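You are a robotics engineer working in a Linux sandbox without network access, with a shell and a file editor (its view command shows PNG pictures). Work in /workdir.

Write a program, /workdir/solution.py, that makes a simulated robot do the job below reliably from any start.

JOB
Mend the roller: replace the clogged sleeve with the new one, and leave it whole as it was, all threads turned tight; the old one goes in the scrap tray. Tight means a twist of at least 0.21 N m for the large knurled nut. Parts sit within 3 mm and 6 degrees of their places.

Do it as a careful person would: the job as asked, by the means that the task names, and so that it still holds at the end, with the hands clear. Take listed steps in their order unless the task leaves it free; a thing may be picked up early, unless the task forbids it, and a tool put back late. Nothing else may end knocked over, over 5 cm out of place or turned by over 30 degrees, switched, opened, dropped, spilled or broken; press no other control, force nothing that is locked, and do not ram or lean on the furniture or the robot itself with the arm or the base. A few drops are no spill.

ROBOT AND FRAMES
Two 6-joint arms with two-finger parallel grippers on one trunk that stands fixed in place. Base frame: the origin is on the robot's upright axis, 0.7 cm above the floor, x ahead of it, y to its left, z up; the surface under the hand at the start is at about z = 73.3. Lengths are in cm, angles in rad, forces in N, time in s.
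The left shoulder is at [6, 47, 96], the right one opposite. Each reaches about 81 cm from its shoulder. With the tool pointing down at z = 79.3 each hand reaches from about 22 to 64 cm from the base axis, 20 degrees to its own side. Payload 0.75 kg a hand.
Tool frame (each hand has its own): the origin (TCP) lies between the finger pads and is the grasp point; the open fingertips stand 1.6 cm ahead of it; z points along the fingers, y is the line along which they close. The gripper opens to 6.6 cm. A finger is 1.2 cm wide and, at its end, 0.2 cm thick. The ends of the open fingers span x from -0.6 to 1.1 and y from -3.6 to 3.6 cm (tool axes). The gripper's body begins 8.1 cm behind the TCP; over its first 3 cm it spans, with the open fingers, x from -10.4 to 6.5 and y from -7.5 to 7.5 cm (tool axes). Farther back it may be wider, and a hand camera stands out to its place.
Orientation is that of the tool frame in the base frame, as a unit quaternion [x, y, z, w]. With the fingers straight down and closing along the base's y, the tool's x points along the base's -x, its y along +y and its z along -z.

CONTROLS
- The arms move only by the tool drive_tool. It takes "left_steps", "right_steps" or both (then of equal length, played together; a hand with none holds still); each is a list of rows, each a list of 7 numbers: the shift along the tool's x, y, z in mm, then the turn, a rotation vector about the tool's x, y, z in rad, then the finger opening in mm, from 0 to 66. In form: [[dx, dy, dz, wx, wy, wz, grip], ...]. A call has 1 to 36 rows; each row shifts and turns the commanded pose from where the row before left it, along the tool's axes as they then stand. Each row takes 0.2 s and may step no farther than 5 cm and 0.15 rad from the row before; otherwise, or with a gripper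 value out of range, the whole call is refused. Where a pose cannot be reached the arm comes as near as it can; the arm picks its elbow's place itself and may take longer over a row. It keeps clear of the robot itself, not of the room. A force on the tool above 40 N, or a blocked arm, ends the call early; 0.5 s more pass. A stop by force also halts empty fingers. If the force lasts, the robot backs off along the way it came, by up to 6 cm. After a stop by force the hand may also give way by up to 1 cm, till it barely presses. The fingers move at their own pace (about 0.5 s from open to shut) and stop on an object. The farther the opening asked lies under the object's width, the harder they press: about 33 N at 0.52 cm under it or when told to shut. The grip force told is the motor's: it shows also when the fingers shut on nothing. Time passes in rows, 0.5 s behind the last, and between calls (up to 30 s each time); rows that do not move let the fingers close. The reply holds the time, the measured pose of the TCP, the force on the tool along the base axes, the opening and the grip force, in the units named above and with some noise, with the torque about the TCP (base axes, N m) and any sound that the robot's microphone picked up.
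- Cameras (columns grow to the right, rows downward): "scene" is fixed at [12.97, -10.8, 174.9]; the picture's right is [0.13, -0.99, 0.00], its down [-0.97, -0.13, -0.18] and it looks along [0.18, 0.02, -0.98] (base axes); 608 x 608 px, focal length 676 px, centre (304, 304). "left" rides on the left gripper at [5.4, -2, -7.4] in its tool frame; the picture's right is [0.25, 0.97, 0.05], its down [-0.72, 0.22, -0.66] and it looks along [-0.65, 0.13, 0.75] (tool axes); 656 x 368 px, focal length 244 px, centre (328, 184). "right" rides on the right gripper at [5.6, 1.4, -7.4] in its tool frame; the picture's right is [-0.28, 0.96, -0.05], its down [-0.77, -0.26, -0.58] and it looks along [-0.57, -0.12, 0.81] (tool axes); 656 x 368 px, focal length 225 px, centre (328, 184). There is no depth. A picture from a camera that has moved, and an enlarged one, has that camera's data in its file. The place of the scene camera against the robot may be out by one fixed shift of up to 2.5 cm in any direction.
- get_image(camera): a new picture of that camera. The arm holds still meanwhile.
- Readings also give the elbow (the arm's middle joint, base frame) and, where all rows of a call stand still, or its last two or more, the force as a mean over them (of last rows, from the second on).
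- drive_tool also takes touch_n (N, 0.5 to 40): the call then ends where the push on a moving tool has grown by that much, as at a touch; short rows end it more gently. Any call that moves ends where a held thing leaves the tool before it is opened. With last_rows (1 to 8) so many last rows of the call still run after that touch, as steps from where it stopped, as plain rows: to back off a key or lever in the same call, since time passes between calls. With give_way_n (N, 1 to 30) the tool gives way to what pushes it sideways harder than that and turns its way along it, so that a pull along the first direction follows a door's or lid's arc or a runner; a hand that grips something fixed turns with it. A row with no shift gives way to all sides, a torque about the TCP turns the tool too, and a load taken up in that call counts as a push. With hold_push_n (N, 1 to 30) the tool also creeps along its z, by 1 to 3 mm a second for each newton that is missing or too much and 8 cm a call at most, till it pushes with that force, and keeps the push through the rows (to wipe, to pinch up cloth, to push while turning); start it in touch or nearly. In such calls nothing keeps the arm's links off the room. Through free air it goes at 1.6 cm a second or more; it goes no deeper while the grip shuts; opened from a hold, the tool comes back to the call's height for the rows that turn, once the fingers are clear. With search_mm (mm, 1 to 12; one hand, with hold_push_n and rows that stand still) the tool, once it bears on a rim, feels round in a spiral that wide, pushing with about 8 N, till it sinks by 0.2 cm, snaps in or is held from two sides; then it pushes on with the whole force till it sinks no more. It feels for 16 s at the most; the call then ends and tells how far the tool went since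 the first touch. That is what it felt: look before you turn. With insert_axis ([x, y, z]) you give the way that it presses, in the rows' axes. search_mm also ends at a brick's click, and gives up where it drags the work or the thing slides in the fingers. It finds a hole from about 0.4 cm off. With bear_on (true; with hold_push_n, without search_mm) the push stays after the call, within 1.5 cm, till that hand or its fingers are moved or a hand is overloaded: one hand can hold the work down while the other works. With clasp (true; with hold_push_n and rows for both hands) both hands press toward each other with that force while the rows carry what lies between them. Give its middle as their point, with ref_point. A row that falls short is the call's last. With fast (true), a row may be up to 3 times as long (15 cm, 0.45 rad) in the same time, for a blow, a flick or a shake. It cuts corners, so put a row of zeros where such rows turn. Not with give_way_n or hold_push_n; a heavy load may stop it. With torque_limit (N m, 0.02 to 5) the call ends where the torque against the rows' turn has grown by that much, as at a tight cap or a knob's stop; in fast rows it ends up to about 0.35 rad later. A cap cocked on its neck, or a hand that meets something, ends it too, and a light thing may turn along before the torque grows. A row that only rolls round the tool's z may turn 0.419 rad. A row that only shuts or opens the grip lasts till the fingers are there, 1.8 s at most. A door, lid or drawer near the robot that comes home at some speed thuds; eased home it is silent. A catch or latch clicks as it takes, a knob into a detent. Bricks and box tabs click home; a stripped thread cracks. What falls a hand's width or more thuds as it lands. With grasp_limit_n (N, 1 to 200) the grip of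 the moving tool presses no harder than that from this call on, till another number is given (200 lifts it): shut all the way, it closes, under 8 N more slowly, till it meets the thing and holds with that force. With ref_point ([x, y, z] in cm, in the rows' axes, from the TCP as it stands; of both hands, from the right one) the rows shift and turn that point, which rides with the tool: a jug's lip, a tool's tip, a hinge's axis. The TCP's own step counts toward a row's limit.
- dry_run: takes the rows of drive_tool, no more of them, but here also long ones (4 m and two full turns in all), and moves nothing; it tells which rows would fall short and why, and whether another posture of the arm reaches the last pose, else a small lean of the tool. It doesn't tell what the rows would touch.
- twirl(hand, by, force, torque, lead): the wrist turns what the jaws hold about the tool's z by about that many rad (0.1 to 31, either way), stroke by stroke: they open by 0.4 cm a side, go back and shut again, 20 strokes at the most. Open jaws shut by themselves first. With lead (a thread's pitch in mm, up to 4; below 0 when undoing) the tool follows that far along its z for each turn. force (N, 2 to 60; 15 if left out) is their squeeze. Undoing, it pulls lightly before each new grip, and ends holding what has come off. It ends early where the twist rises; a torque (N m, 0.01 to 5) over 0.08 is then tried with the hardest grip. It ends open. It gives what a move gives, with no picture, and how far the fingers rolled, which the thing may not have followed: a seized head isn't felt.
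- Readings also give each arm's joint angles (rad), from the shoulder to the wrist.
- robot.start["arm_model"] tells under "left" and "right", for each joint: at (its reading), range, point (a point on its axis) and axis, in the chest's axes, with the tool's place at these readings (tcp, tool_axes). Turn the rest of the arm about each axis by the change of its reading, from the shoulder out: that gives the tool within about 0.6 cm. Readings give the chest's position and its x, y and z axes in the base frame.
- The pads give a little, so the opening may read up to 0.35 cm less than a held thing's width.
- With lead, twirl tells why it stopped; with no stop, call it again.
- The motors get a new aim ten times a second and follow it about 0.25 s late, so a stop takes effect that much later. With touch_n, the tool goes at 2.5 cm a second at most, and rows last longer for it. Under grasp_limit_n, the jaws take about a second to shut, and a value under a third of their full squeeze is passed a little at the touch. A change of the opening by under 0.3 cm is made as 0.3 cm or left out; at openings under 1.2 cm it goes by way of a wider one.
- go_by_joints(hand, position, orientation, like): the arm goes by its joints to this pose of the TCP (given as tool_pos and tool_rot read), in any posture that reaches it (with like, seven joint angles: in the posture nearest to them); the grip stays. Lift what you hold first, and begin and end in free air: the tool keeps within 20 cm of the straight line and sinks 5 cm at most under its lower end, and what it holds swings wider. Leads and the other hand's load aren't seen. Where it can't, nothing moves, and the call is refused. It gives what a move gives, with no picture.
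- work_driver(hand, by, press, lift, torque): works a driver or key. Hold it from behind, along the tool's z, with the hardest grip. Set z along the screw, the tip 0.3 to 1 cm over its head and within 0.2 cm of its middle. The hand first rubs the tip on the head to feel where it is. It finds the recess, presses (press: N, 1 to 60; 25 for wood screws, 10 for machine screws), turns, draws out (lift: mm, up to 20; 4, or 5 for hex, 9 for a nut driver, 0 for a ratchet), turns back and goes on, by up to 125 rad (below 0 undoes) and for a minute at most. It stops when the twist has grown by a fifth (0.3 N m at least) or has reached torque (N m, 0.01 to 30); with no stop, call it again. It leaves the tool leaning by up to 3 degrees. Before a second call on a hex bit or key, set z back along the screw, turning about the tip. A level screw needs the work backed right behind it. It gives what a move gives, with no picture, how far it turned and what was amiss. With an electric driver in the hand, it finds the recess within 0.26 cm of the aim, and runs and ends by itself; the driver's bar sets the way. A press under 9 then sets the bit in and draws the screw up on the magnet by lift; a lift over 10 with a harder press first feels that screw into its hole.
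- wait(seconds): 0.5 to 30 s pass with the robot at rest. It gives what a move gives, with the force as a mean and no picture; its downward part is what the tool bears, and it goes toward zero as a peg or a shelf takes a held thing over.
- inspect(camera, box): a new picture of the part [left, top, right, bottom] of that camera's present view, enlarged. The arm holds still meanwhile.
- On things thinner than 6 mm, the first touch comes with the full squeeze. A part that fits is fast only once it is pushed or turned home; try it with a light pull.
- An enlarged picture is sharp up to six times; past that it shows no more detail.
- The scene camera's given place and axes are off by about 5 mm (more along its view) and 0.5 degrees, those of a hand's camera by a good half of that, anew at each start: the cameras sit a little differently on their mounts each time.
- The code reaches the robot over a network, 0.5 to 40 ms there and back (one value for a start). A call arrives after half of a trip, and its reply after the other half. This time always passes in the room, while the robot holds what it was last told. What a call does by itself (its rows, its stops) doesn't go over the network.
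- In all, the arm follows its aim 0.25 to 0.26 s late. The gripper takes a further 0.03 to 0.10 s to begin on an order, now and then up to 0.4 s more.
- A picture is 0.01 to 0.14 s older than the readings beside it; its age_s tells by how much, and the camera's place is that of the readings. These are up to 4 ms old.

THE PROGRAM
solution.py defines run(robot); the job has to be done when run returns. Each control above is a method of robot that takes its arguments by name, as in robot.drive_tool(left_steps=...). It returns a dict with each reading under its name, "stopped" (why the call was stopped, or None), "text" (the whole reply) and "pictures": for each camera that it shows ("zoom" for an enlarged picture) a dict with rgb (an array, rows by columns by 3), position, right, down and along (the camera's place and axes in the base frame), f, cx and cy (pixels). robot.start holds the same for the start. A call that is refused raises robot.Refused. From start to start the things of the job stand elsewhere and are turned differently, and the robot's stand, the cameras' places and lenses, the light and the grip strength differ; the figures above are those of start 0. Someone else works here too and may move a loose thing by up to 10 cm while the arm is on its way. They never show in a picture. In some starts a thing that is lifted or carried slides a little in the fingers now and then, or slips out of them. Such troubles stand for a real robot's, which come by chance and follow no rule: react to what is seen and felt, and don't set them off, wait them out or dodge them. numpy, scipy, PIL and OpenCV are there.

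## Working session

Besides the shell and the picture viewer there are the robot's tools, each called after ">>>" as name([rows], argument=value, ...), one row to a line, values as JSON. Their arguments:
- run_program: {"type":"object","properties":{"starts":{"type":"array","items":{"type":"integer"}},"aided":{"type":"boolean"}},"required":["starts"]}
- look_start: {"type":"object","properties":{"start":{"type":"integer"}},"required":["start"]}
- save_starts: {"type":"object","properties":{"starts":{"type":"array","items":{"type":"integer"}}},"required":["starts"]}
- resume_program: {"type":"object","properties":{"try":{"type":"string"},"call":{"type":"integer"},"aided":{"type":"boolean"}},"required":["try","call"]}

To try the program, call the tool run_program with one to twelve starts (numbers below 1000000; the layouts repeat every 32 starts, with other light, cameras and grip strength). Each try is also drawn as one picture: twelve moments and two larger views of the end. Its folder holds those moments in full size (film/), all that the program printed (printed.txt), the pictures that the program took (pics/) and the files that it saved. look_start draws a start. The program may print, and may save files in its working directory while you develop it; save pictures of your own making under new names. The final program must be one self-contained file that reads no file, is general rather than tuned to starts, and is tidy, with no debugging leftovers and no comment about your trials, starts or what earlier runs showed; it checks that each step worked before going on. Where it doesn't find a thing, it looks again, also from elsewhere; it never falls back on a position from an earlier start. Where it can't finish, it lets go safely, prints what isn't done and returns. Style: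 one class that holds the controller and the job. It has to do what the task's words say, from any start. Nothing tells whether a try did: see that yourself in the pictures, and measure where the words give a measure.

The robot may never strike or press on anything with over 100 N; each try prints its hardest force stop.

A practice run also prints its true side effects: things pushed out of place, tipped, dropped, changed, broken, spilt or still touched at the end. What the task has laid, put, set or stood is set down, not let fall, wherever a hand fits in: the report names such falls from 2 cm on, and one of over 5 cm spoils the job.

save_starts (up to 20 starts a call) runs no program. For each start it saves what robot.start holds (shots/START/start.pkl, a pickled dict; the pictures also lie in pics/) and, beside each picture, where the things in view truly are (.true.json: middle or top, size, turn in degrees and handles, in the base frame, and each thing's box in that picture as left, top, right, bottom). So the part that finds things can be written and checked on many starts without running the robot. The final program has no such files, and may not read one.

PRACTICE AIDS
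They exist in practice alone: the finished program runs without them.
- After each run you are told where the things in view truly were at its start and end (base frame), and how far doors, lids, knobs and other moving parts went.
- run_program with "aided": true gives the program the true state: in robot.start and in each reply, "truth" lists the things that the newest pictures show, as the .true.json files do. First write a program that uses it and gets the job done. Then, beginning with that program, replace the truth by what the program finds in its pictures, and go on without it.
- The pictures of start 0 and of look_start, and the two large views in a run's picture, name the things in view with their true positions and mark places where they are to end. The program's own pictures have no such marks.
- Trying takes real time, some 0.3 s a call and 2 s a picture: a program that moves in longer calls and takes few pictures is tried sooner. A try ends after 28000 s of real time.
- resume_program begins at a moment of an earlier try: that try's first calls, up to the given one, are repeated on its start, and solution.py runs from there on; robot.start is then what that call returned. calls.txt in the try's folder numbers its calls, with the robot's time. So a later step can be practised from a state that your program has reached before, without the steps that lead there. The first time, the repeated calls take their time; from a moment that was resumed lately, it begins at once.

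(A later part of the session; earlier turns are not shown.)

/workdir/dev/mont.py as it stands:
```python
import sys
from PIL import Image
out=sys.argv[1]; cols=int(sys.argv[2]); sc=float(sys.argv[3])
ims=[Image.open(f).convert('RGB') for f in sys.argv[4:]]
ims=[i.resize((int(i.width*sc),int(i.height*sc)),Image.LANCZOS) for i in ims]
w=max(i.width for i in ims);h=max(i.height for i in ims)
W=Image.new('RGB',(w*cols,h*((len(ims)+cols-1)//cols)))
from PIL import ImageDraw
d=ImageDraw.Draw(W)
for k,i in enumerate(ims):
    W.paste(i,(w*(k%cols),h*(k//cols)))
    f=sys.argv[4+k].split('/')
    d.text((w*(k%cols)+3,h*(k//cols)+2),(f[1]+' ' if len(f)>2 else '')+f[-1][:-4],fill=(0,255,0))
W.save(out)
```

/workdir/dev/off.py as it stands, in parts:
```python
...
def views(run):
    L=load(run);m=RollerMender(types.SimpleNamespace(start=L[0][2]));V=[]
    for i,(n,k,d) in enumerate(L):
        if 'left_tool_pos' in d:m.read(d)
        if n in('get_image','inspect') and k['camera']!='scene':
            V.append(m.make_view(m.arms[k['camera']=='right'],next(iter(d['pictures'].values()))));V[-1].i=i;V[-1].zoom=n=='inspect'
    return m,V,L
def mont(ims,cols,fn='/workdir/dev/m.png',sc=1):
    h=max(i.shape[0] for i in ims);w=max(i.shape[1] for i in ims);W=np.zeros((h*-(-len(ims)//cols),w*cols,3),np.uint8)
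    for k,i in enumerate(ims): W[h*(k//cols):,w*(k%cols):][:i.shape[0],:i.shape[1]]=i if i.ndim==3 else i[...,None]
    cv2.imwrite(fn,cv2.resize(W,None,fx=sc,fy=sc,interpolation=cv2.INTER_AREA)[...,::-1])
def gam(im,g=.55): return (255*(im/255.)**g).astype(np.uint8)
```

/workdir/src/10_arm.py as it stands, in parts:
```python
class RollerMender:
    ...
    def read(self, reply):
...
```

```bash
cd /workdir && cat dev/lib.py; cat dev/head3.py; cat dev/summ.txt; cat start0/pics/000_scene.true.json 2>/dev/null | head -50; ls shots | head -40; ls shots/0 shots/0/pics
```

```text
import numpy as np, pickle
from scipy.spatial.transform import Rotation as Rot
np.set_printoptions(precision=3,suppress=True,linewidth=200)
J6=[0,1,3,4,5,6]
Z=np.array([0,0,1.])
def rot(v):
    v=np.asarray(v,float);a=np.linalg.norm(v)
    if a<1e-12: return np.eye(3)
    x,y,z=v/a;K=np.array([[0,-z,y],[z,0,-x],[-y,x,0]])
    return np.eye(3)+np.sin(a)*K+(1-np.cos(a))*K@K
def rv(R): return Rot.from_matrix(R).as_rotvec()
def aim(heading,lean=0,roll=0): return rot(Z*heading)@rot([0,-lean,0])@np.diag([-1.,1,-1])@rot(Z*roll)
LOG=[]
def save(): pickle.dump(LOG,open('log.pkl','wb'))
class Kin:
    def __init__(s,m,chest):
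        s.at=np.array(m['at'])[J6];s.pt=np.array(m['point'])[J6]+chest;s.ax=np.array(m['axis'])[J6]
        s.ax/=np.linalg.norm(s.ax,axis=1)[:,None]
        s.tcp=np.array(m['tcp'])+chest;s.R0=Rot.from_matrix(np.array(m['tool_axes']).T).as_matrix();s.rng=np.array(m['range'])[J6]
    def fk(s,q,jac=False):
        R=np.eye(3);t=np.zeros(3);A=[];P=[]
        for a,p,d in zip(s.ax,s.pt,q-s.at):
            A.append(R@a);P.append(R@p+t);E=rot(a*d);t=t+R@(p-E@p);R=R@E
        p=R@s.tcp+t
        if jac: return p,R@s.R0,np.vstack([np.cross(A,p-np.array(P)).T,np.array(A).T])
        return p,R@s.R0
    def ik(s,p,R,q):
        q=q.copy()
        for i in range(60):
            p0,R0,J=s.fk(q,True);e=np.r_[p-p0,20*rv(R@R0.T)];J[3:]*=20
            if abs(e).max()<1e-4: break
            d=np.linalg.solve(J.T@J+1e-2*np.eye(6),J.T@e);q+=d*min(1,.3/abs(d).max());q[2]=max(q[2],.26)
        return q
class Arm(Kin):
    def __init__(s,robot,h):
        st=robot.start
        if 'arm_model' not in st: st=pickle.load(open('/workdir/shots/0/start.pkl','rb'))
        super().__init__(st['arm_model'][h],np.array(robot.start.get('chest position',st['chest position'])))
        s.r=robot;s.h=h;s.up(robot.start if h+'_tool_pos' in robot.start else robot.wait(seconds=.5));s.sync();s.g=66
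    def sync(s): s.cp=s.p.copy();s.cR=s.R.copy();s.cq=s.ik(s.cp,s.cR,s.q)
    def up(s,d):
        s.d=d;s.p=np.array(d[s.h+'_tool_pos']);s.R=Rot.from_quat(d[s.h+'_tool_rot']).as_matrix();s.q=np.array(d[s.h+'_joint angles'])[J6]
        s.F=np.array(d[s.h+'_wrist_force']);s.T=np.array(d[s.h+'_torque']);s.w=d[s.h+'_gripper_width']
    def tau(s):
        J=s.fk(s.q,True)[2];return J[:3].T@s.F/100+J[3:].T@s.T
    def heading(s,p): return np.arctan2(p[1]-s.pt[1][1],p[0]-s.pt[1][0])
    def play(s,poses,g=None,quiet=False,**k):
        if g is not None: s.g=g
        rows=[]
        for p,R in poses:
            sh=np.round(s.cR.T@(p-s.cp)*10,1);w=np.round(rv(s.cR.T@R),3)
            if np.linalg.norm(sh)<.3 or abs(w[2])>.15: sh*=0
            if abs(w[2])>.15: w[:2]=0
            rows.append([float(x) for x in [*sh,*w,s.g]]);s.cp=s.cp+s.cR@sh/10;s.cR=s.cR@rot(w);s.cq=s.ik(s.cp,s.cR,s.cq)
        for i in range(0,len(rows),36):
            d=s.r.drive_tool(**{s.h+'_steps':rows[i:i+36]},**k)
        s.up(d);LOG.append(dict(cp=s.cp,cR=s.cR,cq=s.cq,h=s.h,d=d))
        if not quiet: s.show()
        return d
    def show(s):
        d=s.d
        extra=[l for l in d['text'].split('\n') if not l.startswith(('t:','left_','right_','chest')) and 'joints allow' not in l]
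        print(d['t'],s.h[0],'p',s.p,'e',s.p-s.cp,'dq',np.round((s.cq-s.q)*1000).astype(int),'tau',np.round(s.tau(),2),'F',s.F,'w',s.w,d[s.h+'_finger_force'],extra or '')
    def go(s,p,R=None,g=None,n=None,**k):
        R=s.cR if R is None else R;p=np.array(p,float);w=rv(s.cR.T@R)
        n=n or int(max(1,np.ceil(np.linalg.norm(p-s.cp)/2.5),np.ceil(np.linalg.norm(w)/.14)))
        return s.play([(s.cp+(p-s.cp)*(i+1)/n,s.cR@rot(w*(i+1)/n)) for i in range(n)],g,**k)
    def goq(s,q,hold=0,n=None,**k):
        n=n or int(max(1,np.ceil((abs(q-s.cq)*[2,2,2,1,1,1]).sum()/.14)))
        return s.play([s.fk(s.cq+(q-s.cq)*min(1,(i+1)/n)) for i in range(n+hold)],**k)
    def pic(s,cam=None,box=None,tag=''):
        cam=cam or s.h
        d=s.r.get_image(camera=cam) if box is None else s.r.inspect(camera=cam,box=[float(x) for x in box])
        p=list(d['pictures'].values())[0]
        LOG.append(dict(pic=cam,p=p,box=box,last=s.d,cq=s.cq,tag=tag,truth=d.get('truth')));s.truth=d.get('truth');return p
def proj(p,X):
    d=np.array(X)-p['position'];z=d@p['along']
    return np.array([p['cx']+p['f']*(d@p['right'])/z,p['cy']+p['f']*(d@p['down'])/z])
class Arm2(Arm):
    def __init__(s,robot,h,off):
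        super().__init__(robot,h);s.off=np.radians(off)
        s.hi=np.array([4,4,6,5,4,5])*1e-3;s.lo=np.array([-4,-12,-14,-5,-5,-5])*1e-3
    def jump(s,q):
        p,R=s.fk(q)
        d=s.r.go_by_joints(hand=s.h,position=p.tolist(),orientation=Rot.from_matrix(R).as_quat().tolist(),like=np.insert(q,2,0).tolist())
        s.up(d);s.cp,s.cR,s.cq=p,R,q.copy();s.tq=q.copy();s.show()
    def true(s,q=None): return s.fk((s.q if q is None else q)+s.off)
    def solve(s,p,R,q=None): return s.ik(p,R,(s.tq if q is None else q)+s.off)-s.off
    def bias(s,d,thr=1e-3): return np.where(d>thr,s.hi,np.where(d<-thr,s.lo,(s.hi+s.lo)/2))
    def learn(s,d,thr=1e-3,gain=.5):
        e=s.cq-s.q;up=d>thr;dn=d<-thr
        dh=np.where(up,gain*(e-s.hi),0);dl=np.where(dn,gain*(e-s.lo),0)
        s.hi+=dh;s.lo+=dl
        s.lo=np.where(up,np.minimum(s.lo,s.hi-.003),s.lo);s.hi=np.where(dn,np.maximum(s.hi,s.lo+.003),s.hi)
    def path(s,qs,hold=1,learn=True,**k):
        prev=s.q;c=[]
        for q in qs:
            d=q-prev if len(qs)==1 else (q-prev)*len(qs);c.append(q+s.bias(d));prev=q
        c+=[c[-1]]*hold;s.tq=qs[-1]
        r=s.play([s.fk(q) for q in c],**k)
        if learn:s.learn(d)
        return r
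    def line(s,p,R=None,step=2.,**k):
        p0,R0=s.true(s.tq);R=R0 if R is None else R;w=rv(R0.T@R);p=np.array(p,float)
        n=int(max(1,np.ceil(np.linalg.norm(p-p0)/step),np.ceil(np.linalg.norm(w)/.09)));q=s.tq;qs=[]
        for i in range(n):
            q=s.solve(p0+(p-p0)*(i+1)/n,R0@rot(w*(i+1)/n),q);qs.append(q)
        return s.path(qs,**k)
    def roll(s,a,dz=0,**k):
        p0,R0=s.true(s.tq);q1=s.solve(p0+Z*dz,R0);q1[5]=a;n=int(np.ceil(abs(a-s.tq[5])/.12))+1
        return s.path([s.tq+(q1-s.tq)*(i+1)/n for i in range(n)],learn=False,**k)
    def settle(s,tol=.05,n=8):
        p,R=s.true(s.tq);hist=[]
        for i in range(n+1):
            e=s.true()[0]-p;hist.append('%.1f/%.1f'%(np.hypot(*e[:2])*10,e[2]*10))
            if (np.hypot(*e[:2])<tol and abs(e[2])<2*tol) or i==n:break
            s.path([s.tq],quiet=True)
        print('settle',' '.join(hist),np.round(s.lo*1000).astype(int),np.round(s.hi*1000).astype(int))

    def spin(s,a,step=.4,**k):
        n=int(np.ceil(abs(a-s.cq[5])/step));w=rv(s.cR.T@s.fk(s.cq+[0,0,0,0,0,(a-s.cq[5])/n])[1])[2]
        s.tq=s.tq.copy();s.tq[5]=a
        return s.play([(s.cp,s.cR@rot(Z*w*(i+1))) for i in range(n)],**k)
import sys,time;sys.path.insert(0,'/workdir/dev')
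from lib import *
sys.stdout=open('out.txt','w')
def run(robot):
  try: job(robot)
  finally: save();sys.stdout.flush()
def restore(A,run,t=1e9):
    l=[l for l in pickle.load(open(f'/workdir/runs/{run}/log.pkl','rb')) if l.get('h')==A.h and l['d']['t']<=t+.05][-1]
    A.cp,A.cR,A.cq=l['cp'],l['cR'],l['cq'];A.tq=A.q.copy();LOG.append(l)
def setup(robot,prev,t=1e9,names=('large knurled nut','paint roller frame')):
    T={}
    A=Arm2(robot,'right',[2.729,0.272,-0.184,-6.407,-0.391,2.703]);O=Arm2(robot,'left',[-1.23,0.076,-0.048,1.823,2.097,-0.968])
    if prev: restore(A,prev,t);restore(O,prev,t)
    A.lo=np.array([-5,-36,-14,-2,-2,-7])*1e-3;A.hi=np.array([4,-8,-4,3,4,3])*1e-3
    def look(X=None,z=True):
        X=A.p if X is None else X
        p=O.pic();uv=proj(p,X);S={t['name']+('2' if t['name']=='blue end disc' and t['tilt']<45 else ''):t for t in O.truth}
        if z and 80<uv[0]<570 and 50<uv[1]<310:O.pic(box=[uv[0]-80,uv[1]-45,uv[0]+80,uv[1]+45])
        if z:
            p=A.pic();S.update({t['name']+('2' if t['name']=='blue end disc' and t['tilt']<45 else ''):t for t in A.truth});uv=proj(p,A.p-Z*1.5);A.pic(box=[uv[0]-130,uv[1]-73,uv[0]+130,uv[1]+73])
        T.update(S)
        print('   true',A.true()[0],'q5',A.q[5],'Tz',A.T[2],[(k[:3]+k[-3:],t['centre'],t['yaw'],t['tilt']) for k,t in S.items() if k in names])
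    return T,A,O,look
===  0 cam [ 12.97 -10.8  174.9 ] [ 0.1784  0.0239 -0.9837] 676.1 (608, 608, 3) L [27.21, 10.1, 105.36] R [35.4, -22.18, 105.41]
    black tip cap [37.2, -2.4, 94.1] [1.7, 1.7, 1.8] -86.0 0 [93.2, 95.0]
    blue end disc [37.2, -2.4, 88.6] [4.2, 4.2, 2.1] -86.0 180 [87.5, 89.7]
    clogged sleeve [37.2, -2.4, 83.9] [5.2, 5.2, 9.7] -86.0 0 [79.0, 88.7]
    large knurled nut [37.2, -2.4, 92.0] [2.9, 2.9, 1.9] 149.0 0 [91.1, 93.0]
    new sleeve [39.5, -22.4, 79.1] [5.2, 5.2, 9.7] -85.0 0 [74.2, 83.9]
    paint roller frame [36.7, 5.1, 84.1] [22.7, 8.7, 19.8] -86.0 0 [74.2, 94.0]
    roller job board [34.2, -5.0, 73.8] [54.4, 33.1, 0.9] -93.0 0 [73.3, 74.2]
    roller leaflet [68.9, -6.6, 86.6] [42.0, 19.3, 26.5] -79.0 0 [73.3, 99.9]
    scrap tray [26.4, -21.8, 75.5] [15.6, 11.2, 2.6] 86.0 0 [74.2, 76.8]
    steel bush [37.2, -2.4, 90.2] [2.1, 2.1, 1.2] -86.0 0 [89.7, 90.8]
===  1 cam [ 53.17 -66.95 147.88] [-0.1215  0.7718 -0.6242] 748.9 (608, 608, 3) L [31.77, 15.57, 106.2] R [27.91, -7.13, 106.12]
    black tip cap [46.5, 6.9, 94.9] [1.8, 1.8, 1.9] -41.0 0 [94.0, 95.8]
    blue end disc [46.5, 6.9, 79.6] [4.3, 4.3, 2.2] -41.0 0 [78.5, 80.7]
    blue end disc [46.5, 6.9, 89.3] [4.3, 4.3, 2.2] -41.0 180 [88.2, 90.4]
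    clogged sleeve [46.5, 6.9, 84.5] [5.3, 5.3, 9.9] -41.0 0 [79.5, 89.4]
    large knurled nut [46.5, 6.9, 92.7] [3.0, 3.0, 2.0] -1.0 0 [91.7, 93.7]
    new sleeve [46.9, 20.6, 79.5] [5.3, 5.3, 9.9] 96.0 0 [74.6, 84.5]
    paint roller frame [40.7, 12.0, 84.7] [23.2, 8.9, 20.2] -41.0 0 [74.6, 94.8]
    roller job board [42.2, 2.4, 74.2] [53.8, 33.8, 0.9] -50.0 0 [73.7, 74.6]
    roller leaflet [67.5, 23.3, 87.0] [42.0, 19.3, 26.5] -48.0 0 [73.7, 100.3]
    scrap tray [47.6, -16.7, 75.8] [15.9, 12.4, 2.4] 130.0 0 [74.6, 77.0]
    steel bush [46.5, 6.9, 91.0] [2.2, 2.2, 1.2] -41.0 0 [90.4, 91.6]
===  2 cam [-12.29  33.7  160.54] [ 0.5003 -0.5001 -0.7068] 646.8 (608, 608, 3) L [31.74, 15.62, 106.34] R [26.41, -11.71, 106.35]
    black tip cap [39.7, 1.8, 95.1] [1.8, 1.8, 1.9] -79.0 0 [94.1, 96.0]
    blue end disc [39.7, 1.8, 79.9] [4.3, 4.3, 2.2] -79.0 0 [78.8, 81.0]
    blue end disc [39.7, 1.8, 89.5] [4.3, 4.3, 2.2] -79.0 180 [88.4, 90.6]
    clogged sleeve [39.7, 1.8, 84.7] [5.3, 5.3, 9.8] -79.0 0 [79.8, 89.6]
    large knurled nut [39.7, 1.8, 92.8] [2.9, 2.9, 2.0] -79.0 0 [91.8, 93.7]
    new sleeve [45.0, -8.1, 79.8] [5.3, 5.3, 9.8] 89.0 0 [74.9, 84.7]
    paint roller frame [38.2, 9.2, 85.0] [23.1, 8.8, 20.1] -79.0 0 [74.9, 95.0]
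    roller job board [32.9, -1.6, 74.4] [58.5, 33.8, 0.9] -90.0 0 [74.0, 74.9]
    roller leaflet [64.0, 7.0, 87.3] [42.0, 19.3, 26.5] -88.0 0 [74.0, 100.5]
    scrap tray [26.4, -20.7, 76.1] [14.8, 12.2, 2.3] 87.0 0 [74.9, 77.2]
    steel bush [39.7, 1.8, 91.2] [2.2, 2.2, 1.2] -79.0 0 [90.6, 91.8]
===  3 cam [ 26.78  65.48 159.35] [ 0.1663 -0.6951 -0.6994] 680.7 (608, 608, 3) L [30.65, 17.96, 112.25] R [26.33, -12.11, 112.23]
    black tip cap [40.6, 3.8, 96.4] [1.9, 1.9, 2.0] -85.0 0 [95.4, 97.4]
    blue end disc [40.6, 3.8, 80.5] [4.5, 4.5, 2.3] -85.0 0 [79.4, 81.6]
    blue end disc [40.6, 3.8, 90.6] [4.5, 4.5, 2.3] -85.0 180 [89.5, 91.7]
    clogged sleeve [40.6, 3.8, 85.6] [5.6, 5.6, 10.3] -85.0 0 [80.4, 90.7]
    large knurled nut [40.6, 3.8, 94.0] [3.1, 3.1, 2.1] -85.0 0 [93.0, 95.0]
    new sleeve [49.3, -3.4, 80.4] [5.6, 5.6, 10.3] 74.0 0 [75.2, 85.6]
    paint roller frame [39.9, 11.8, 85.8] [24.2, 9.3, 21.1] -85.0 0 [75.2, 96.4]
    roller job board [35.6, 1.8, 74.8] [54.4, 34.0, 0.9] -92.0 0 [74.3, 75.2]
    scrap tray [36.3, -14.7, 76.4] [14.8, 12.4, 2.4] -93.0 0 [75.2, 77.6]
    steel bush [40.6, 3.8, 92.4] [2.3, 2.3, 1.2] -85.0 0 [91.7, 93.0]
===  4 cam [-27.64 -45.65 194.34] [ 0.4921  0.3061 -0.8149] 835.2 (608, 608, 3) L [28.83, 2.22, 106.45] R [32.77, -25.89, 106.76]
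    black tip cap [40.5, -9.8, 95.3] [1.7, 1.7, 1.8] -88.0 0 [94.4, 96.2]
    blue end disc [40.5, -9.8, 89.8] [4.3, 4.3, 2.1] -88.0 180 [88.7, 90.9]
    clogged sleeve [40.5, -9.8, 85.1] [5.2, 5.2, 9.7] -88.0 0 [80.2, 89.9]
    large knurled nut [40.5, -9.8, 93.0] [2.9, 2.9, 1.9] -88.0 0 [92.1, 94.0]
    new sleeve [48.0, -21.4, 80.2] [5.2, 5.2, 9.7] -70.0 0 [75.4, 85.1]
    paint roller frame [40.2, -2.3, 85.3] [22.8, 8.7, 19.9] -88.0 0 [75.4, 95.2]
    roller job board [35.6, -9.1, 75.0] [57.3, 34.3, 0.9] -93.0 0 [74.5, 75.4]
    scrap tray [28.2, -28.0, 76.7] [13.9, 12.3, 2.5] 176.0 0 [75.4, 77.9]
    steel bush [40.5, -9.8, 91.5] [2.1, 2.1, 1.2] -88.0 0 [90.9, 92.0]
===  5 cam [  9.65 -37.73 184.84] [ 0.2506  0.4384 -0.8631] 835.2 (608, 608, 3) L [28.32, 21.39, 111.53] R [30.01, -46.94, 115.54]
    black tip cap [40.5, 12.9, 95.6] [1.8, 1.8, 1.9] -93.0 0 [94.6, 96.6]
    blue end disc [40.5, 12.9, 79.8] [4.5, 4.5, 2.2] -93.0 0 [78.7, 80.9]
    blue end disc [40.5, 12.9, 89.8] [4.5, 4.5, 2.2] -93.0 180 [88.7, 91.0]
    clogged sleeve [40.5, 12.9, 84.8] [5.5, 5.5, 10.2] -93.0 0 [79.7, 89.9]
    large knurled nut [40.5, 12.9, 93.2] [3.1, 3.1, 2.0] -93.0 0 [92.2, 94.2]
    new sleeve [46.5, -5.1, 79.7] [5.5, 5.5, 10.2] 143.0 0 [74.6, 84.8]
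    paint roller frame [40.9, 20.8, 85.1] [24.0, 9.2, 21.0] -93.0 0 [74.6, 95.6]
    roller job board [36.5, 10.8, 74.1] [54.1, 30.8, 0.9] -87.0 0 [73.7, 74.6]
    steel bush [40.5, 12.9, 91.6] [2.2, 2.2, 1.2] -93.0 0 [91.0, 92.2]
===  6 cam [ 15.21  65.01 152.87] [ 0.2102 -0.7481 -0.6294] 651.3 (608, 608, 3) L [26.4, 11.99, 111.5] R [26.93, -10.56, 111.49]
    black tip cap [36.4, 3.9, 95.7] [1.8, 1.8, 1.9] -93.0 0 [94.8, 96.7]
    blue end disc [36.4, 3.9, 80.0] [4.5, 4.5, 2.2] -93.0 0 [78.9, 81.1]
    blue end disc [36.4, 3.9, 90.0] [4.5, 4.5, 2.2] -93.0 180 [88.8, 91.1]
    clogged sleeve [36.4, 3.9, 85.0] [5.5, 5.5, 10.2] -93.0 0 [79.9, 90.1]
    large knurled nut [36.4, 3.9, 93.3] [3.1, 3.1, 2.0] -93.0 0 [92.3, 94.4]
    new sleeve [41.8, -12.4, 79.9] [5.5, 5.5, 10.2] 100.0 0 [74.8, 85.0]
    paint roller frame [36.8, 11.8, 85.2] [23.9, 9.2, 20.9] -93.0 0 [74.8, 95.7]
    roller job board [33.8, 1.5, 74.3] [58.2, 31.2, 0.9] -93.0 0 [73.9, 74.8]
    scrap tray [27.2, -16.8, 76.0] [14.2, 11.1, 2.5] 78.0 0 [74.8, 77.3]
    steel bush [36.4, 3.9, 91.7] [2.2, 2.2, 1.2] -93.0 0 [91.1, 92.3]
===  7 cam [  8.77  68.43 177.73] [ 0.2002 -0.6787 -0.7066] 835.2 (608, 608, 3) L [28.27, 5.83, 105.96] R [30.02, -18.66, 109.14]
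    black tip cap [41.8, -2.3, 94.8] [1.8, 1.8, 1.9] -95.0 0 [93.8, 95.7]
    blue end disc [41.8, -2.3, 79.3] [4.4, 4.4, 2.2] -95.0 0 [78.2, 80.4]
    blue end disc [41.8, -2.3, 89.1] [4.4, 4.4, 2.2] -95.0 180 [88.0, 90.2]
    clogged sleeve [41.8, -2.3, 84.2] [5.4, 5.4, 10.0] -95.0 0 [79.2, 89.2]
    large knurled nut [41.8, -2.3, 92.4] [3.0, 3.0, 2.0] -95.0 0 [91.4, 93.4]
    new sleeve [49.9, -32.0, 79.2] [5.4, 5.4, 10.0] 159.0 0 [74.2, 84.2]
    paint roller frame [42.5, 5.4, 84.5] [23.5, 9.0, 20.5] -95.0 0 [74.2, 94.7]
    roller job board [37.7, -7.1, 73.8] [59.4, 33.8, 0.8] -89.0 0 [73.4, 74.2]
    scrap tray [28.0, -28.6, 75.4] [14.8, 11.6, 2.4] -80.0 0 [74.2, 76.7]
    steel bush [41.8, -2.3, 90.8] [2.2, 2.2, 1.2] -95.0 0 [90.2, 91.4]
===  8 cam [ 10.61  -9.36 172.97] [ 0.2209  0.0383 -0.9745] 753.6 (608, 608, 3) L [26.09, 12.76, 107.66] R [26.67, -11.28, 107.55]
    black tip cap [37.2, 1.3, 96.3] [1.8, 1.8, 1.9] -88.0 0 [95.4, 97.3]
    blue end disc [37.2, 1.3, 90.6] [4.4, 4.4, 2.2] -88.0 180 [89.5, 91.8]
    clogged sleeve [37.2, 1.3, 85.7] [5.4, 5.4, 10.1] -88.0 0 [80.7, 90.7]
    large knurled nut [37.2, 1.3, 94.2] [3.0, 3.0, 2.0] -105.0 0 [93.2, 95.2]
    new sleeve [43.4, -23.2, 80.7] [5.4, 5.4, 10.1] -2.0 0 [75.6, 85.7]
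    paint roller frame [36.9, 9.2, 86.0] [23.7, 9.1, 20.7] -88.0 0 [75.6, 96.3]
    roller job board [32.1, -2.0, 75.2] [56.5, 34.6, 0.9] -93.0 0 [74.7, 75.6]
    scrap tray [30.0, -14.7, 76.8] [15.3, 10.9, 2.3] 165.0 0 [75.6, 77.9]
    steel bush [37.2, 1.3, 92.4] [2.2, 2.2, 1.2] -88.0 0 [91.8, 93.0]
===  9 cam [ 28.48 -66.02 160.  ] [ 0.1422  0.5923 -0.7931] 750.9 (608, 608, 3) L [28.21, 6.19, 106.07] R [29.26, -19.99, 111.97]
    black tip cap [41.1, -9.1, 94.8] [1.7, 1.7, 1.8] -86.0 0 [93.9, 95.7]
    blue end disc [41.1, -9.1, 80.0] [4.2, 4.2, 2.1] -86.0 0 [79.0, 81.1]
    blue end disc [41.1, -9.1, 89.4] [4.2, 4.2, 2.1] -86.0 180 [88.4, 90.5]
    clogged sleeve [41.1, -9.1, 84.7] [5.2, 5.2, 9.6] -86.0 0 [79.9, 89.5]
    large knurled nut [41.1, -9.1, 92.8] [2.9, 2.9, 1.9] -33.0 0 [91.8, 93.7]
    new sleeve [50.3, -20.5, 80.0] [5.2, 5.2, 9.6] -135.0 0 [75.2, 84.7]
    paint roller frame [40.6, -1.7, 85.0] [22.5, 8.6, 19.6] -86.0 0 [75.2, 94.8]
    roller job board [35.7, -9.2, 74.8] [56.1, 31.6, 0.9] -91.0 0 [74.3, 75.2]
    scrap tray [27.7, -29.2, 76.4] [16.1, 11.3, 2.5] 92.0 0 [75.2, 77.7]
    steel bush [41.1, -9.1, 91.0] [2.1, 2.1, 1.1] -86.0 0 [90.5, 91.6]
===  10 cam [ 13.52 -53.11 161.53] [ 0.2871  0.6483 -0.7052] 703.6 (608, 608, 3) L [28.44, 21.3, 113.17] R [27.58, -8.45, 113.0]
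    black tip cap [46.7, 11.0, 97.2] [1.9, 1.9, 2.0] -77.0 0 [96.1, 98.2]
    blue end disc [46.7, 11.0, 80.7] [4.7, 4.7, 2.3] -77.0 0 [79.5, 81.9]
    blue end disc [46.7, 11.0, 91.1] [4.7, 4.7, 2.3] -77.0 180 [90.0, 92.3]
    clogged sleeve [46.7, 11.0, 85.9] [5.8, 5.8, 10.7] -77.0 0 [80.6, 91.2]
    large knurled nut [46.7, 11.0, 94.7] [3.2, 3.2, 2.1] -77.0 0 [93.6, 95.7]
    new sleeve [54.3, -9.5, 80.6] [5.8, 5.8, 10.7] -96.0 0 [75.3, 85.9]
    paint roller frame [44.9, 19.0, 86.2] [25.1, 9.6, 21.9] -77.0 0 [75.3, 97.1]
    roller job board [41.0, 6.3, 74.8] [59.4, 31.3, 0.9] -88.0 0 [74.4, 75.3]
    scrap tray [33.6, -12.5, 76.5] [15.4, 11.6, 2.4] 92.0 0 [75.3, 77.7]
    steel bush [46.7, 11.0, 93.0] [2.3, 2.3, 1.3] -77.0 0 [92.3, 93.6]
===  11 cam [  9.85 -65.63 149.6 ] [ 0.2543  0.7616 -0.5961] 740.3 (608, 608, 3) L [26.5, 11.79, 111.99] R [27.43, -8.92, 111.92]
    black tip cap [35.7, 1.0, 96.2] [1.9, 1.9, 2.0] -86.0 0 [95.2, 97.2]
    blue end disc [35.7, 1.0, 80.0] [4.6, 4.6, 2.3] -86.0 0 [78.8, 81.1]
    blue end disc [35.7, 1.0, 90.2] [4.6, 4.6, 2.3] -86.0 180 [89.1, 91.4]
    clogged sleeve [35.7, 1.0, 85.1] [5.7, 5.7, 10.5] -86.0 0 [79.9, 90.4]
    large knurled nut [35.7, 1.0, 93.8] [3.1, 3.1, 2.1] -119.0 0 [92.8, 94.9]
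    new sleeve [45.0, -20.4, 79.9] [5.7, 5.7, 10.5] 101.0 0 [74.6, 85.1]
    paint roller frame [35.2, 9.1, 85.4] [24.7, 9.4, 21.5] -86.0 0 [74.6, 96.1]
    roller job board [32.4, -2.7, 74.2] [59.4, 33.8, 0.9] -86.0 0 [73.8, 74.6]
    scrap tray [32.3, -13.9, 75.9] [14.6, 11.9, 2.5] 148.0 0 [74.6, 77.1]
    steel bush [35.7, 1.0, 92.0] [2.3, 2.3, 1.3] -86.0 0 [91.4, 92.7]
===  12 cam [  9.98   2.78 210.59] [ 0.2503 -0.1356 -0.9586] 835.2 (608, 608, 3) L [28.28, 6.3, 105.27] R [33.36, -25.21, 105.43]
    black tip cap [45.0, -7.7, 93.9] [1.7, 1.7, 1.8] -84.0 0 [93.0, 94.9]
    blue end disc [45.0, -7.7, 88.5] [4.2, 4.2, 2.1] -84.0 180 [87.4, 89.6]
    clogged sleeve [45.0, -7.7, 83.8] [5.2, 5.2, 9.6] -84.0 0 [79.0, 88.6]
    large knurled nut [45.0, -7.7, 91.7] [2.9, 2.9, 1.9] -84.0 0 [90.8, 92.7]
    new sleeve [48.4, -32.2, 79.0] [5.2, 5.2, 9.6] -174.0 0 [74.2, 83.8]
    paint roller frame [44.3, -0.3, 84.0] [22.6, 8.7, 19.7] -84.0 0 [74.2, 93.9]
    roller job board [40.9, -8.3, 73.8] [58.6, 34.1, 0.8] -96.0 0 [73.3, 74.2]
    scrap tray [30.6, -27.0, 75.4] [14.5, 11.7, 2.5] 84.0 0 [74.2, 76.7]
    steel bush [45.0, -7.7, 90.1] [2.1, 2.1, 1.2] -84.0 0 [89.6, 90.7]
===  13 cam [  3.94  65.43 196.8 ] [ 0.2527 -0.5494 -0.7964] 835.2 (608, 608, 3) L [26.25, 12.42, 112.33] R [27.73, -8.12, 112.3]
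    black tip cap [43.7, 5.6, 96.5] [1.9, 1.9, 2.0] -79.0 0 [95.5, 97.5]
    blue end disc [43.7, 5.6, 90.4] [4.7, 4.7, 2.4] -79.0 180 [89.2, 91.6]
    clogged sleeve [43.7, 5.6, 85.1] [5.8, 5.8, 10.8] -79.0 0 [79.7, 90.5]
    large knurled nut [43.7, 5.6, 94.1] [3.2, 3.2, 2.2] -166.0 0 [93.0, 95.2]
    new sleeve [43.1, -10.8, 79.7] [5.8, 5.8, 10.8] -37.0 0 [74.4, 85.1]
    paint roller frame [42.1, 13.8, 85.4] [25.3, 9.7, 22.1] -79.0 0 [74.4, 96.4]
    roller job board [36.0, 4.6, 73.9] [56.0, 31.8, 0.9] -94.0 0 [73.5, 74.4]
    scrap tray [27.9, -14.9, 75.5] [15.8, 11.9, 2.2] 83.0 0 [74.4, 76.6]
    steel bush [43.7, 5.6, 92.2] [2.4, 2.4, 1.3] -79.0 0 [91.6, 92.9]
===  14 cam [ -6.47  84.28 177.24] [ 0.3401 -0.7001 -0.6279] 835.2 (608, 608, 3) L [31.24, 16.74, 112.24] R [28.27, -5.83, 112.1]
    black tip cap [45.0, 7.2, 96.4] [1.9, 1.9, 2.0] -76.0 0 [95.4, 97.4]
    blue end disc [45.0, 7.2, 79.9] [4.7, 4.7, 2.3] -76.0 0 [78.7, 81.1]
    blue end disc [45.0, 7.2, 90.3] [4.7, 4.7, 2.3] -76.0 180 [89.2, 91.5]
    clogged sleeve [45.0, 7.2, 85.1] [5.8, 5.8, 10.6] -76.0 0 [79.8, 90.5]
    large knurled nut [45.0, 7.2, 93.9] [3.2, 3.2, 2.1] -76.0 0 [92.8, 94.9]
    new sleeve [48.6, -8.5, 79.8] [5.8, 5.8, 10.6] -104.0 0 [74.5, 85.1]
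    paint roller frame [43.0, 15.2, 85.4] [25.0, 9.6, 21.8] -76.0 0 [74.5, 96.3]
    roller job board [36.5, 7.0, 74.1] [60.6, 33.2, 0.9] -95.0 0 [73.6, 74.5]
    scrap tray [28.0, -10.8, 75.6] [15.7, 10.8, 2.2] 89.0 0 [74.5, 76.7]
    steel bush [45.0, 7.2, 92.2] [2.3, 2.3, 1.3] -76.0 0 [91.5, 92.8]
===  15 cam [ 14.91  46.75 168.18] [ 0.2118 -0.5668 -0.7962] 680.0 (608, 608, 3) L [26.15, 12.49, 112.9] R [30.59, -17.75, 112.86]
    black tip cap [39.1, -0.3, 97.0] [1.9, 1.9, 2.0] -81.0 0 [96.0, 98.0]
    blue end disc [39.1, -0.3, 91.1] [4.6, 4.6, 2.3] -81.0 180 [90.0, 92.3]
    clogged sleeve [39.1, -0.3, 86.0] [5.6, 5.6, 10.4] -81.0 0 [80.8, 91.2]
    large knurled nut [39.1, -0.3, 94.7] [3.1, 3.1, 2.1] 174.0 0 [93.6, 95.7]
    new sleeve [45.1, -21.4, 80.8] [5.6, 5.6, 10.4] -49.0 0 [75.6, 86.0]
    paint roller frame [37.8, 7.7, 86.3] [24.5, 9.4, 21.4] -81.0 0 [75.6, 97.0]
    roller job board [36.4, 0.5, 75.1] [54.3, 31.3, 0.9] -86.0 0 [74.7, 75.6]
    scrap tray [30.1, -16.7, 76.7] [14.0, 11.6, 2.3] 99.0 0 [75.6, 77.9]
    steel bush [39.1, -0.3, 92.9] [2.3, 2.3, 1.3] -81.0 0 [92.3, 93.5]
===  16 cam [ 10.04  63.43 162.23] [ 0.3892 -0.6223 -0.6792] 616.3 (608, 608, 3) L [27.49, 22.36, 116.75] R [29.99, -46.93, 115.51]
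    black tip cap [51.0, 14.8, 97.7] [1.9, 1.9, 2.1] -68.0 0 [96.7, 98.8]
    blue end disc [51.0, 14.8, 81.0] [4.8, 4.8, 2.4] -68.0 0 [79.8, 82.2]
    blue end disc [51.0, 14.8, 91.6] [4.8, 4.8, 2.4] -68.0 180 [90.4, 92.8]
    clogged sleeve [51.0, 14.8, 86.3] [5.8, 5.8, 10.8] -68.0 0 [80.9, 91.7]
    large knurled nut [51.0, 14.8, 95.2] [3.2, 3.2, 2.2] -68.0 0 [94.1, 96.3]
    new sleeve [52.7, -0.1, 80.9] [5.8, 5.8, 10.8] -61.0 0 [75.5, 86.3]
    paint roller frame [47.8, 22.5, 86.6] [25.4, 9.7, 22.2] -68.0 0 [75.5, 97.7]
    steel bush [51.0, 14.8, 93.5] [2.4, 2.4, 1.3] -68.0 0 [92.8, 94.1]
===  17 cam [ 12.17  72.8  143.42] [ 0.3769 -0.7841 -0.4931] 652.0 (608, 608, 3) L [31.17, 16.99, 112.3] R [27.92, -7.32, 112.22]
    black tip cap [40.7, 7.5, 96.4] [1.9, 1.9, 2.0] -103.0 0 [95.4, 97.5]
    blue end disc [40.7, 7.5, 79.8] [4.7, 4.7, 2.4] -103.0 0 [78.7, 81.0]
    blue end disc [40.7, 7.5, 90.4] [4.7, 4.7, 2.4] -103.0 180 [89.2, 91.5]
    clogged sleeve [40.7, 7.5, 85.1] [5.8, 5.8, 10.7] -103.0 0 [79.7, 90.5]
    large knurled nut [40.7, 7.5, 94.0] [3.2, 3.2, 2.1] -127.0 0 [93.0, 95.1]
    new sleeve [52.1, 4.9, 79.7] [5.8, 5.8, 10.7] -149.0 0 [74.4, 85.1]
    paint roller frame [42.6, 15.6, 85.4] [25.2, 9.7, 22.0] -103.0 0 [74.4, 96.4]
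    roller job board [37.8, 5.4, 73.9] [58.1, 31.9, 0.9] -97.0 0 [73.4, 74.4]
    scrap tray [41.7, -20.6, 75.5] [15.3, 12.1, 2.3] -110.0 0 [74.4, 76.6]
    steel bush [40.7, 7.5, 92.2] [2.4, 2.4, 1.3] -103.0 0 [91.5, 92.8]
===  18 cam [ 27.82  52.96 162.69] [ 0.2015 -0.5665 -0.799 ] 712.4 (608, 608, 3) L [26.54, 11.64, 111.81] R [26.96, -10.5, 106.02]
    black tip cap [40.9, 3.9, 94.9] [1.8, 1.8, 1.9] -99.0 0 [93.9, 95.8]
    blue end disc [40.9, 3.9, 89.2] [4.4, 4.4, 2.2] -99.0 180 [88.1, 90.3]
    clogged sleeve [40.9, 3.9, 84.2] [5.4, 5.4, 10.0] -99.0 0 [79.2, 89.3]
    large knurled nut [40.9, 3.9, 92.7] [3.0, 3.0, 2.0] 15.0 0 [91.7, 93.7]
    new sleeve [52.9, -17.6, 79.2] [5.4, 5.4, 10.0] 78.0 0 [74.2, 84.2]
    paint roller frame [42.0, 11.6, 84.5] [23.6, 9.0, 20.6] -99.0 0 [74.2, 94.8]
    roller job board [39.5, 0.8, 73.8] [59.4, 33.8, 0.9] -88.0 0 [73.3, 74.2]
    scrap tray [38.2, -12.2, 75.4] [15.0, 12.4, 2.4] 113.0 0 [74.2, 76.6]
    steel bush [40.9, 3.9, 90.9] [2.2, 2.2, 1.2] -99.0 0 [90.3, 91.5]
===  19 cam [ 14.71  67.58 147.72] [ 0.3022 -0.7933 -0.5285] 630.9 (608, 608, 3) L [31.16, 16.92, 113.33] R [28.09, -6.7, 113.33]
    black tip cap [42.2, 8.2, 97.5] [1.9, 1.9, 2.0] -103.0 0 [96.5, 98.5]
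    blue end disc [42.2, 8.2, 81.2] [4.6, 4.6, 2.3] -103.0 0 [80.0, 82.3]
    blue end disc [42.2, 8.2, 91.5] [4.6, 4.6, 2.3] -103.0 180 [90.4, 92.7]
    clogged sleeve [42.2, 8.2, 86.4] [5.7, 5.7, 10.6] -103.0 0 [81.1, 91.6]
    large knurled nut [42.2, 8.2, 95.0] [3.2, 3.2, 2.1] -103.0 0 [94.0, 96.1]
    new sleeve [48.8, -16.7, 81.1] [5.7, 5.7, 10.6] -47.0 0 [75.8, 86.4]
    paint roller frame [44.0, 16.2, 86.6] [24.8, 9.5, 21.6] -103.0 0 [75.8, 97.4]
    roller job board [40.7, 5.2, 75.3] [58.7, 31.4, 0.9] -94.0 0 [74.9, 75.8]
    scrap tray [33.0, -13.3, 77.0] [15.2, 12.2, 2.4] 92.0 0 [75.8, 78.2]
    steel bush [42.2, 8.2, 93.3] [2.3, 2.3, 1.3] -103.0 0 [92.7, 93.9]
0
1
10
11
12
13
14
15
16
17
18
19
2
20
21
22
23
24
25
26
27
28
29
3
30
31
4
5
6
7
8
9
shots/0:
pics
start.pkl

shots/0/pics:
000_left.json
000_left.png
000_left.true.json
000_right.json
000_right.png
000_right.true.json
000_scene.json
000_scene.png
000_scene.true.json
```

View /workdir/start0/pics/000_scene.png

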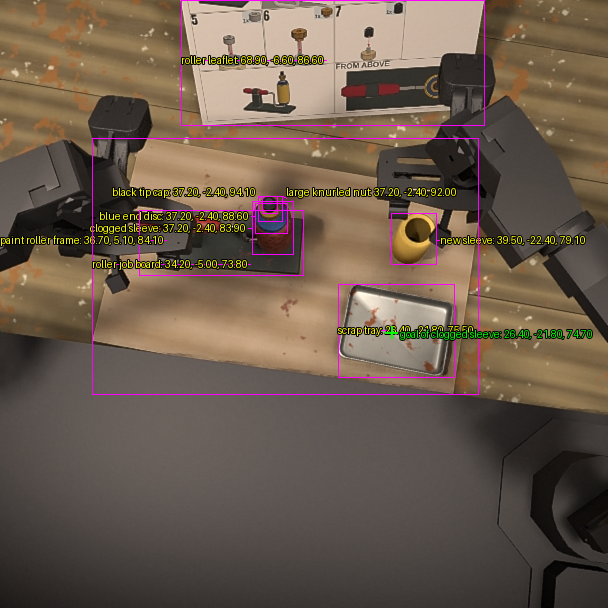

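```bash
cd /workdir && cat > dev/t1.py <<'E'
exec(open('dev/off.py').read())
m,V,L=views(sys.argv[1]);mont([gam(v.rgb,.8) for v in V],3,sc=.75)
E
python dev/t1.py 022_start4; ls runs/008_start4/pics runs/010_start4/pics runs/013_start4/pics runs/017_start4/pics | grep png | tr '\n' ' '
```

```text
000_left.png 000_right.png 000_scene.png 004_scene.png 020_zoom.png 021_left.png 022_zoom.png 023_right.png 026_zoom.png 027_left.png 028_zoom.png 029_right.png 041_zoom.png 042_left.png 043_zoom.png 044_right.png 049_zoom.png 050_left.png 051_right.png 053_zoom.png 054_left.png 055_right.png 059_zoom.png 060_left.png 061_zoom.png 062_right.png 065_zoom.png 066_left.png 067_zoom.png 068_right.png 071_zoom.png 072_left.png 073_zoom.png 074_right.png 077_zoom.png 078_left.png 079_zoom.png 080_right.png 082_zoom.png 083_left.png 084_zoom.png 085_right.png 000_left.png 000_right.png 000_scene.png 058_left.png 059_zoom.png 060_right.png 062_left.png 063_zoom.png 064_right.png 066_left.png 068_left.png 070_left.png 072_left.png 075_left.png 077_left.png 079_left.png 081_left.png 094_left.png 095_right.png 101_left.png 102_zoom.png 103_right.png 121_left.png 124_left.png 126_left.png 129_left.png 130_zoom.png 131_right.png 150_left.png 151_zoom.png 152_right.png 170_left.png 171_zoom.png 172_right.png 191_left.png 192_zoom.png 193_right.png 205_left.png 206_zoom.png 207_right.png 223_left.png 224_zoom.png 225_right.png 263_right.png 265_left.png 267_left.png 268_zoom.png 269_right.png 270_zoom.png 273_left.png 274_zoom.png 275_right.png 276_zoom.png 278_left.png 280_left.png 282_left.png 284_left.png 288_left.png 290_left.png 292_left.png 294_left.png 303_left.png 309_left.png 316_left.png 323_left.png 329_left.png 336_left.png 343_left.png 264_right.png 266_left.png 276_right.png 281_left.png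 282_zoom.png 283_right.png 284_zoom.png 286_left.png 287_zoom.png 288_right.png 289_zoom.png 291_left.png 293_left.png 296_left.png 297_zoom.png 298_right.png 299_zoom.png 310_right.png 321_left.png 322_zoom.png 323_right.png 324_zoom.png 326_left.png 327_zoom.png 328_right.png 329_zoom.png 331_left.png 333_left.png 335_left.png 336_zoom.png 337_right.png 338_zoom.png 340_left.png 341_zoom.png 342_right.png 344_zoom.png 346_left.png 347_zoom.png 348_right.png 349_zoom.png 356_right.png 363_left.png 364_zoom.png 365_right.png 366_zoom.png 368_left.png 369_zoom.png 370_right.png 371_zoom.png 373_left.png 375_left.png 377_left.png 379_left.png 380_zoom.png 381_right.png 382_zoom.png 384_left.png 387_left.png 388_zoom.png 389_right.png 390_zoom.png 
```

View /workdir/dev/m.png

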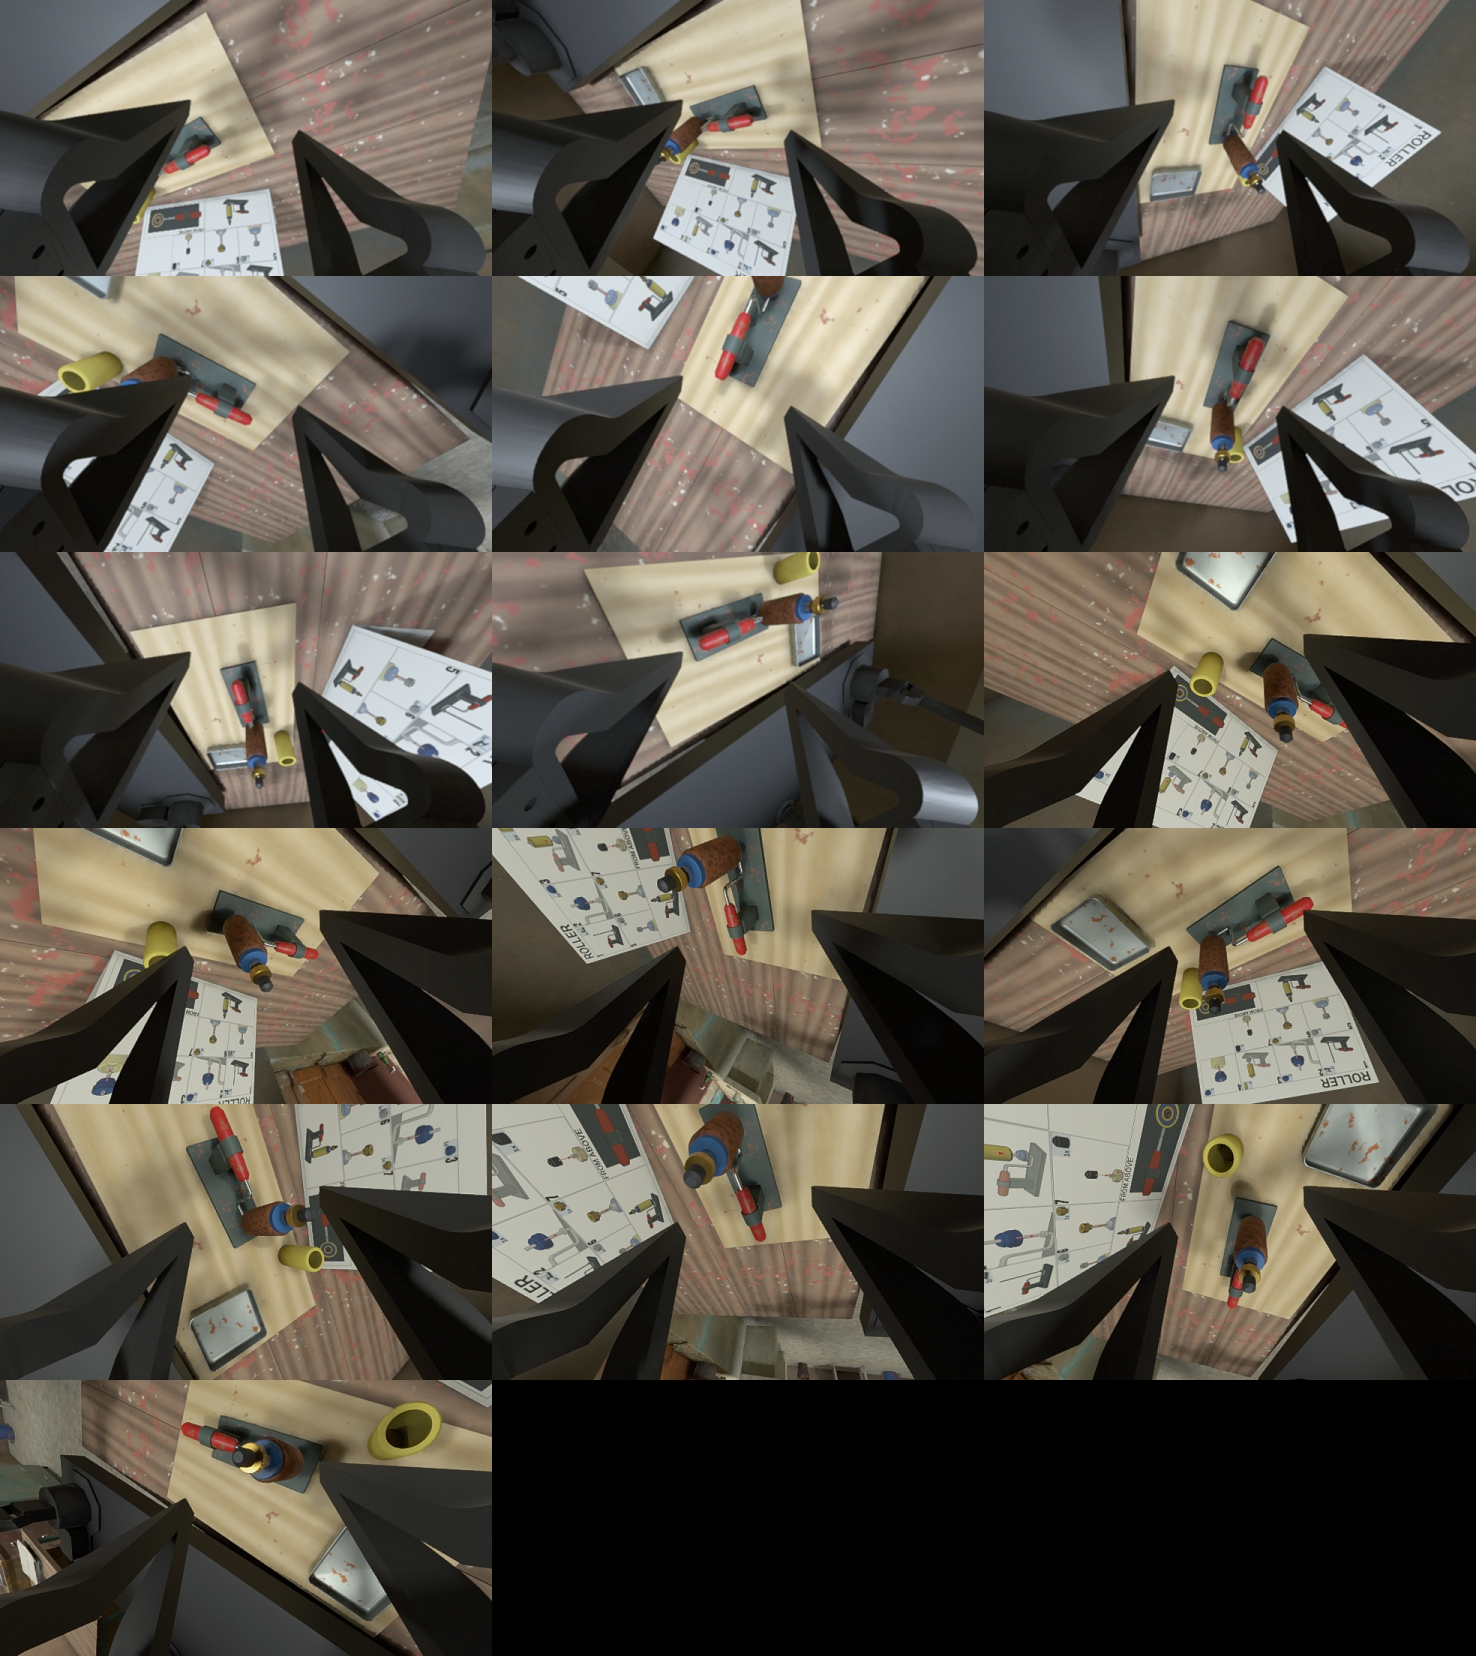

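```bash
cd /workdir && P=runs/017_start4/pics; Q=runs/008_start4/pics; python dev/mont.py dev/m.png 3 0.75 $Q/020_zoom.png $Q/022_zoom.png $Q/023_right.png $Q/026_zoom.png $Q/029_right.png $Q/043_zoom.png $P/283_right.png $P/284_zoom.png $P/282_zoom.png $P/298_right.png $P/299_zoom.png $P/297_zoom.png $P/323_right.png $P/324_zoom.png $P/322_zoom.png $P/365_right.png $P/366_zoom.png $P/364_zoom.png
```

```text
(no output)
```

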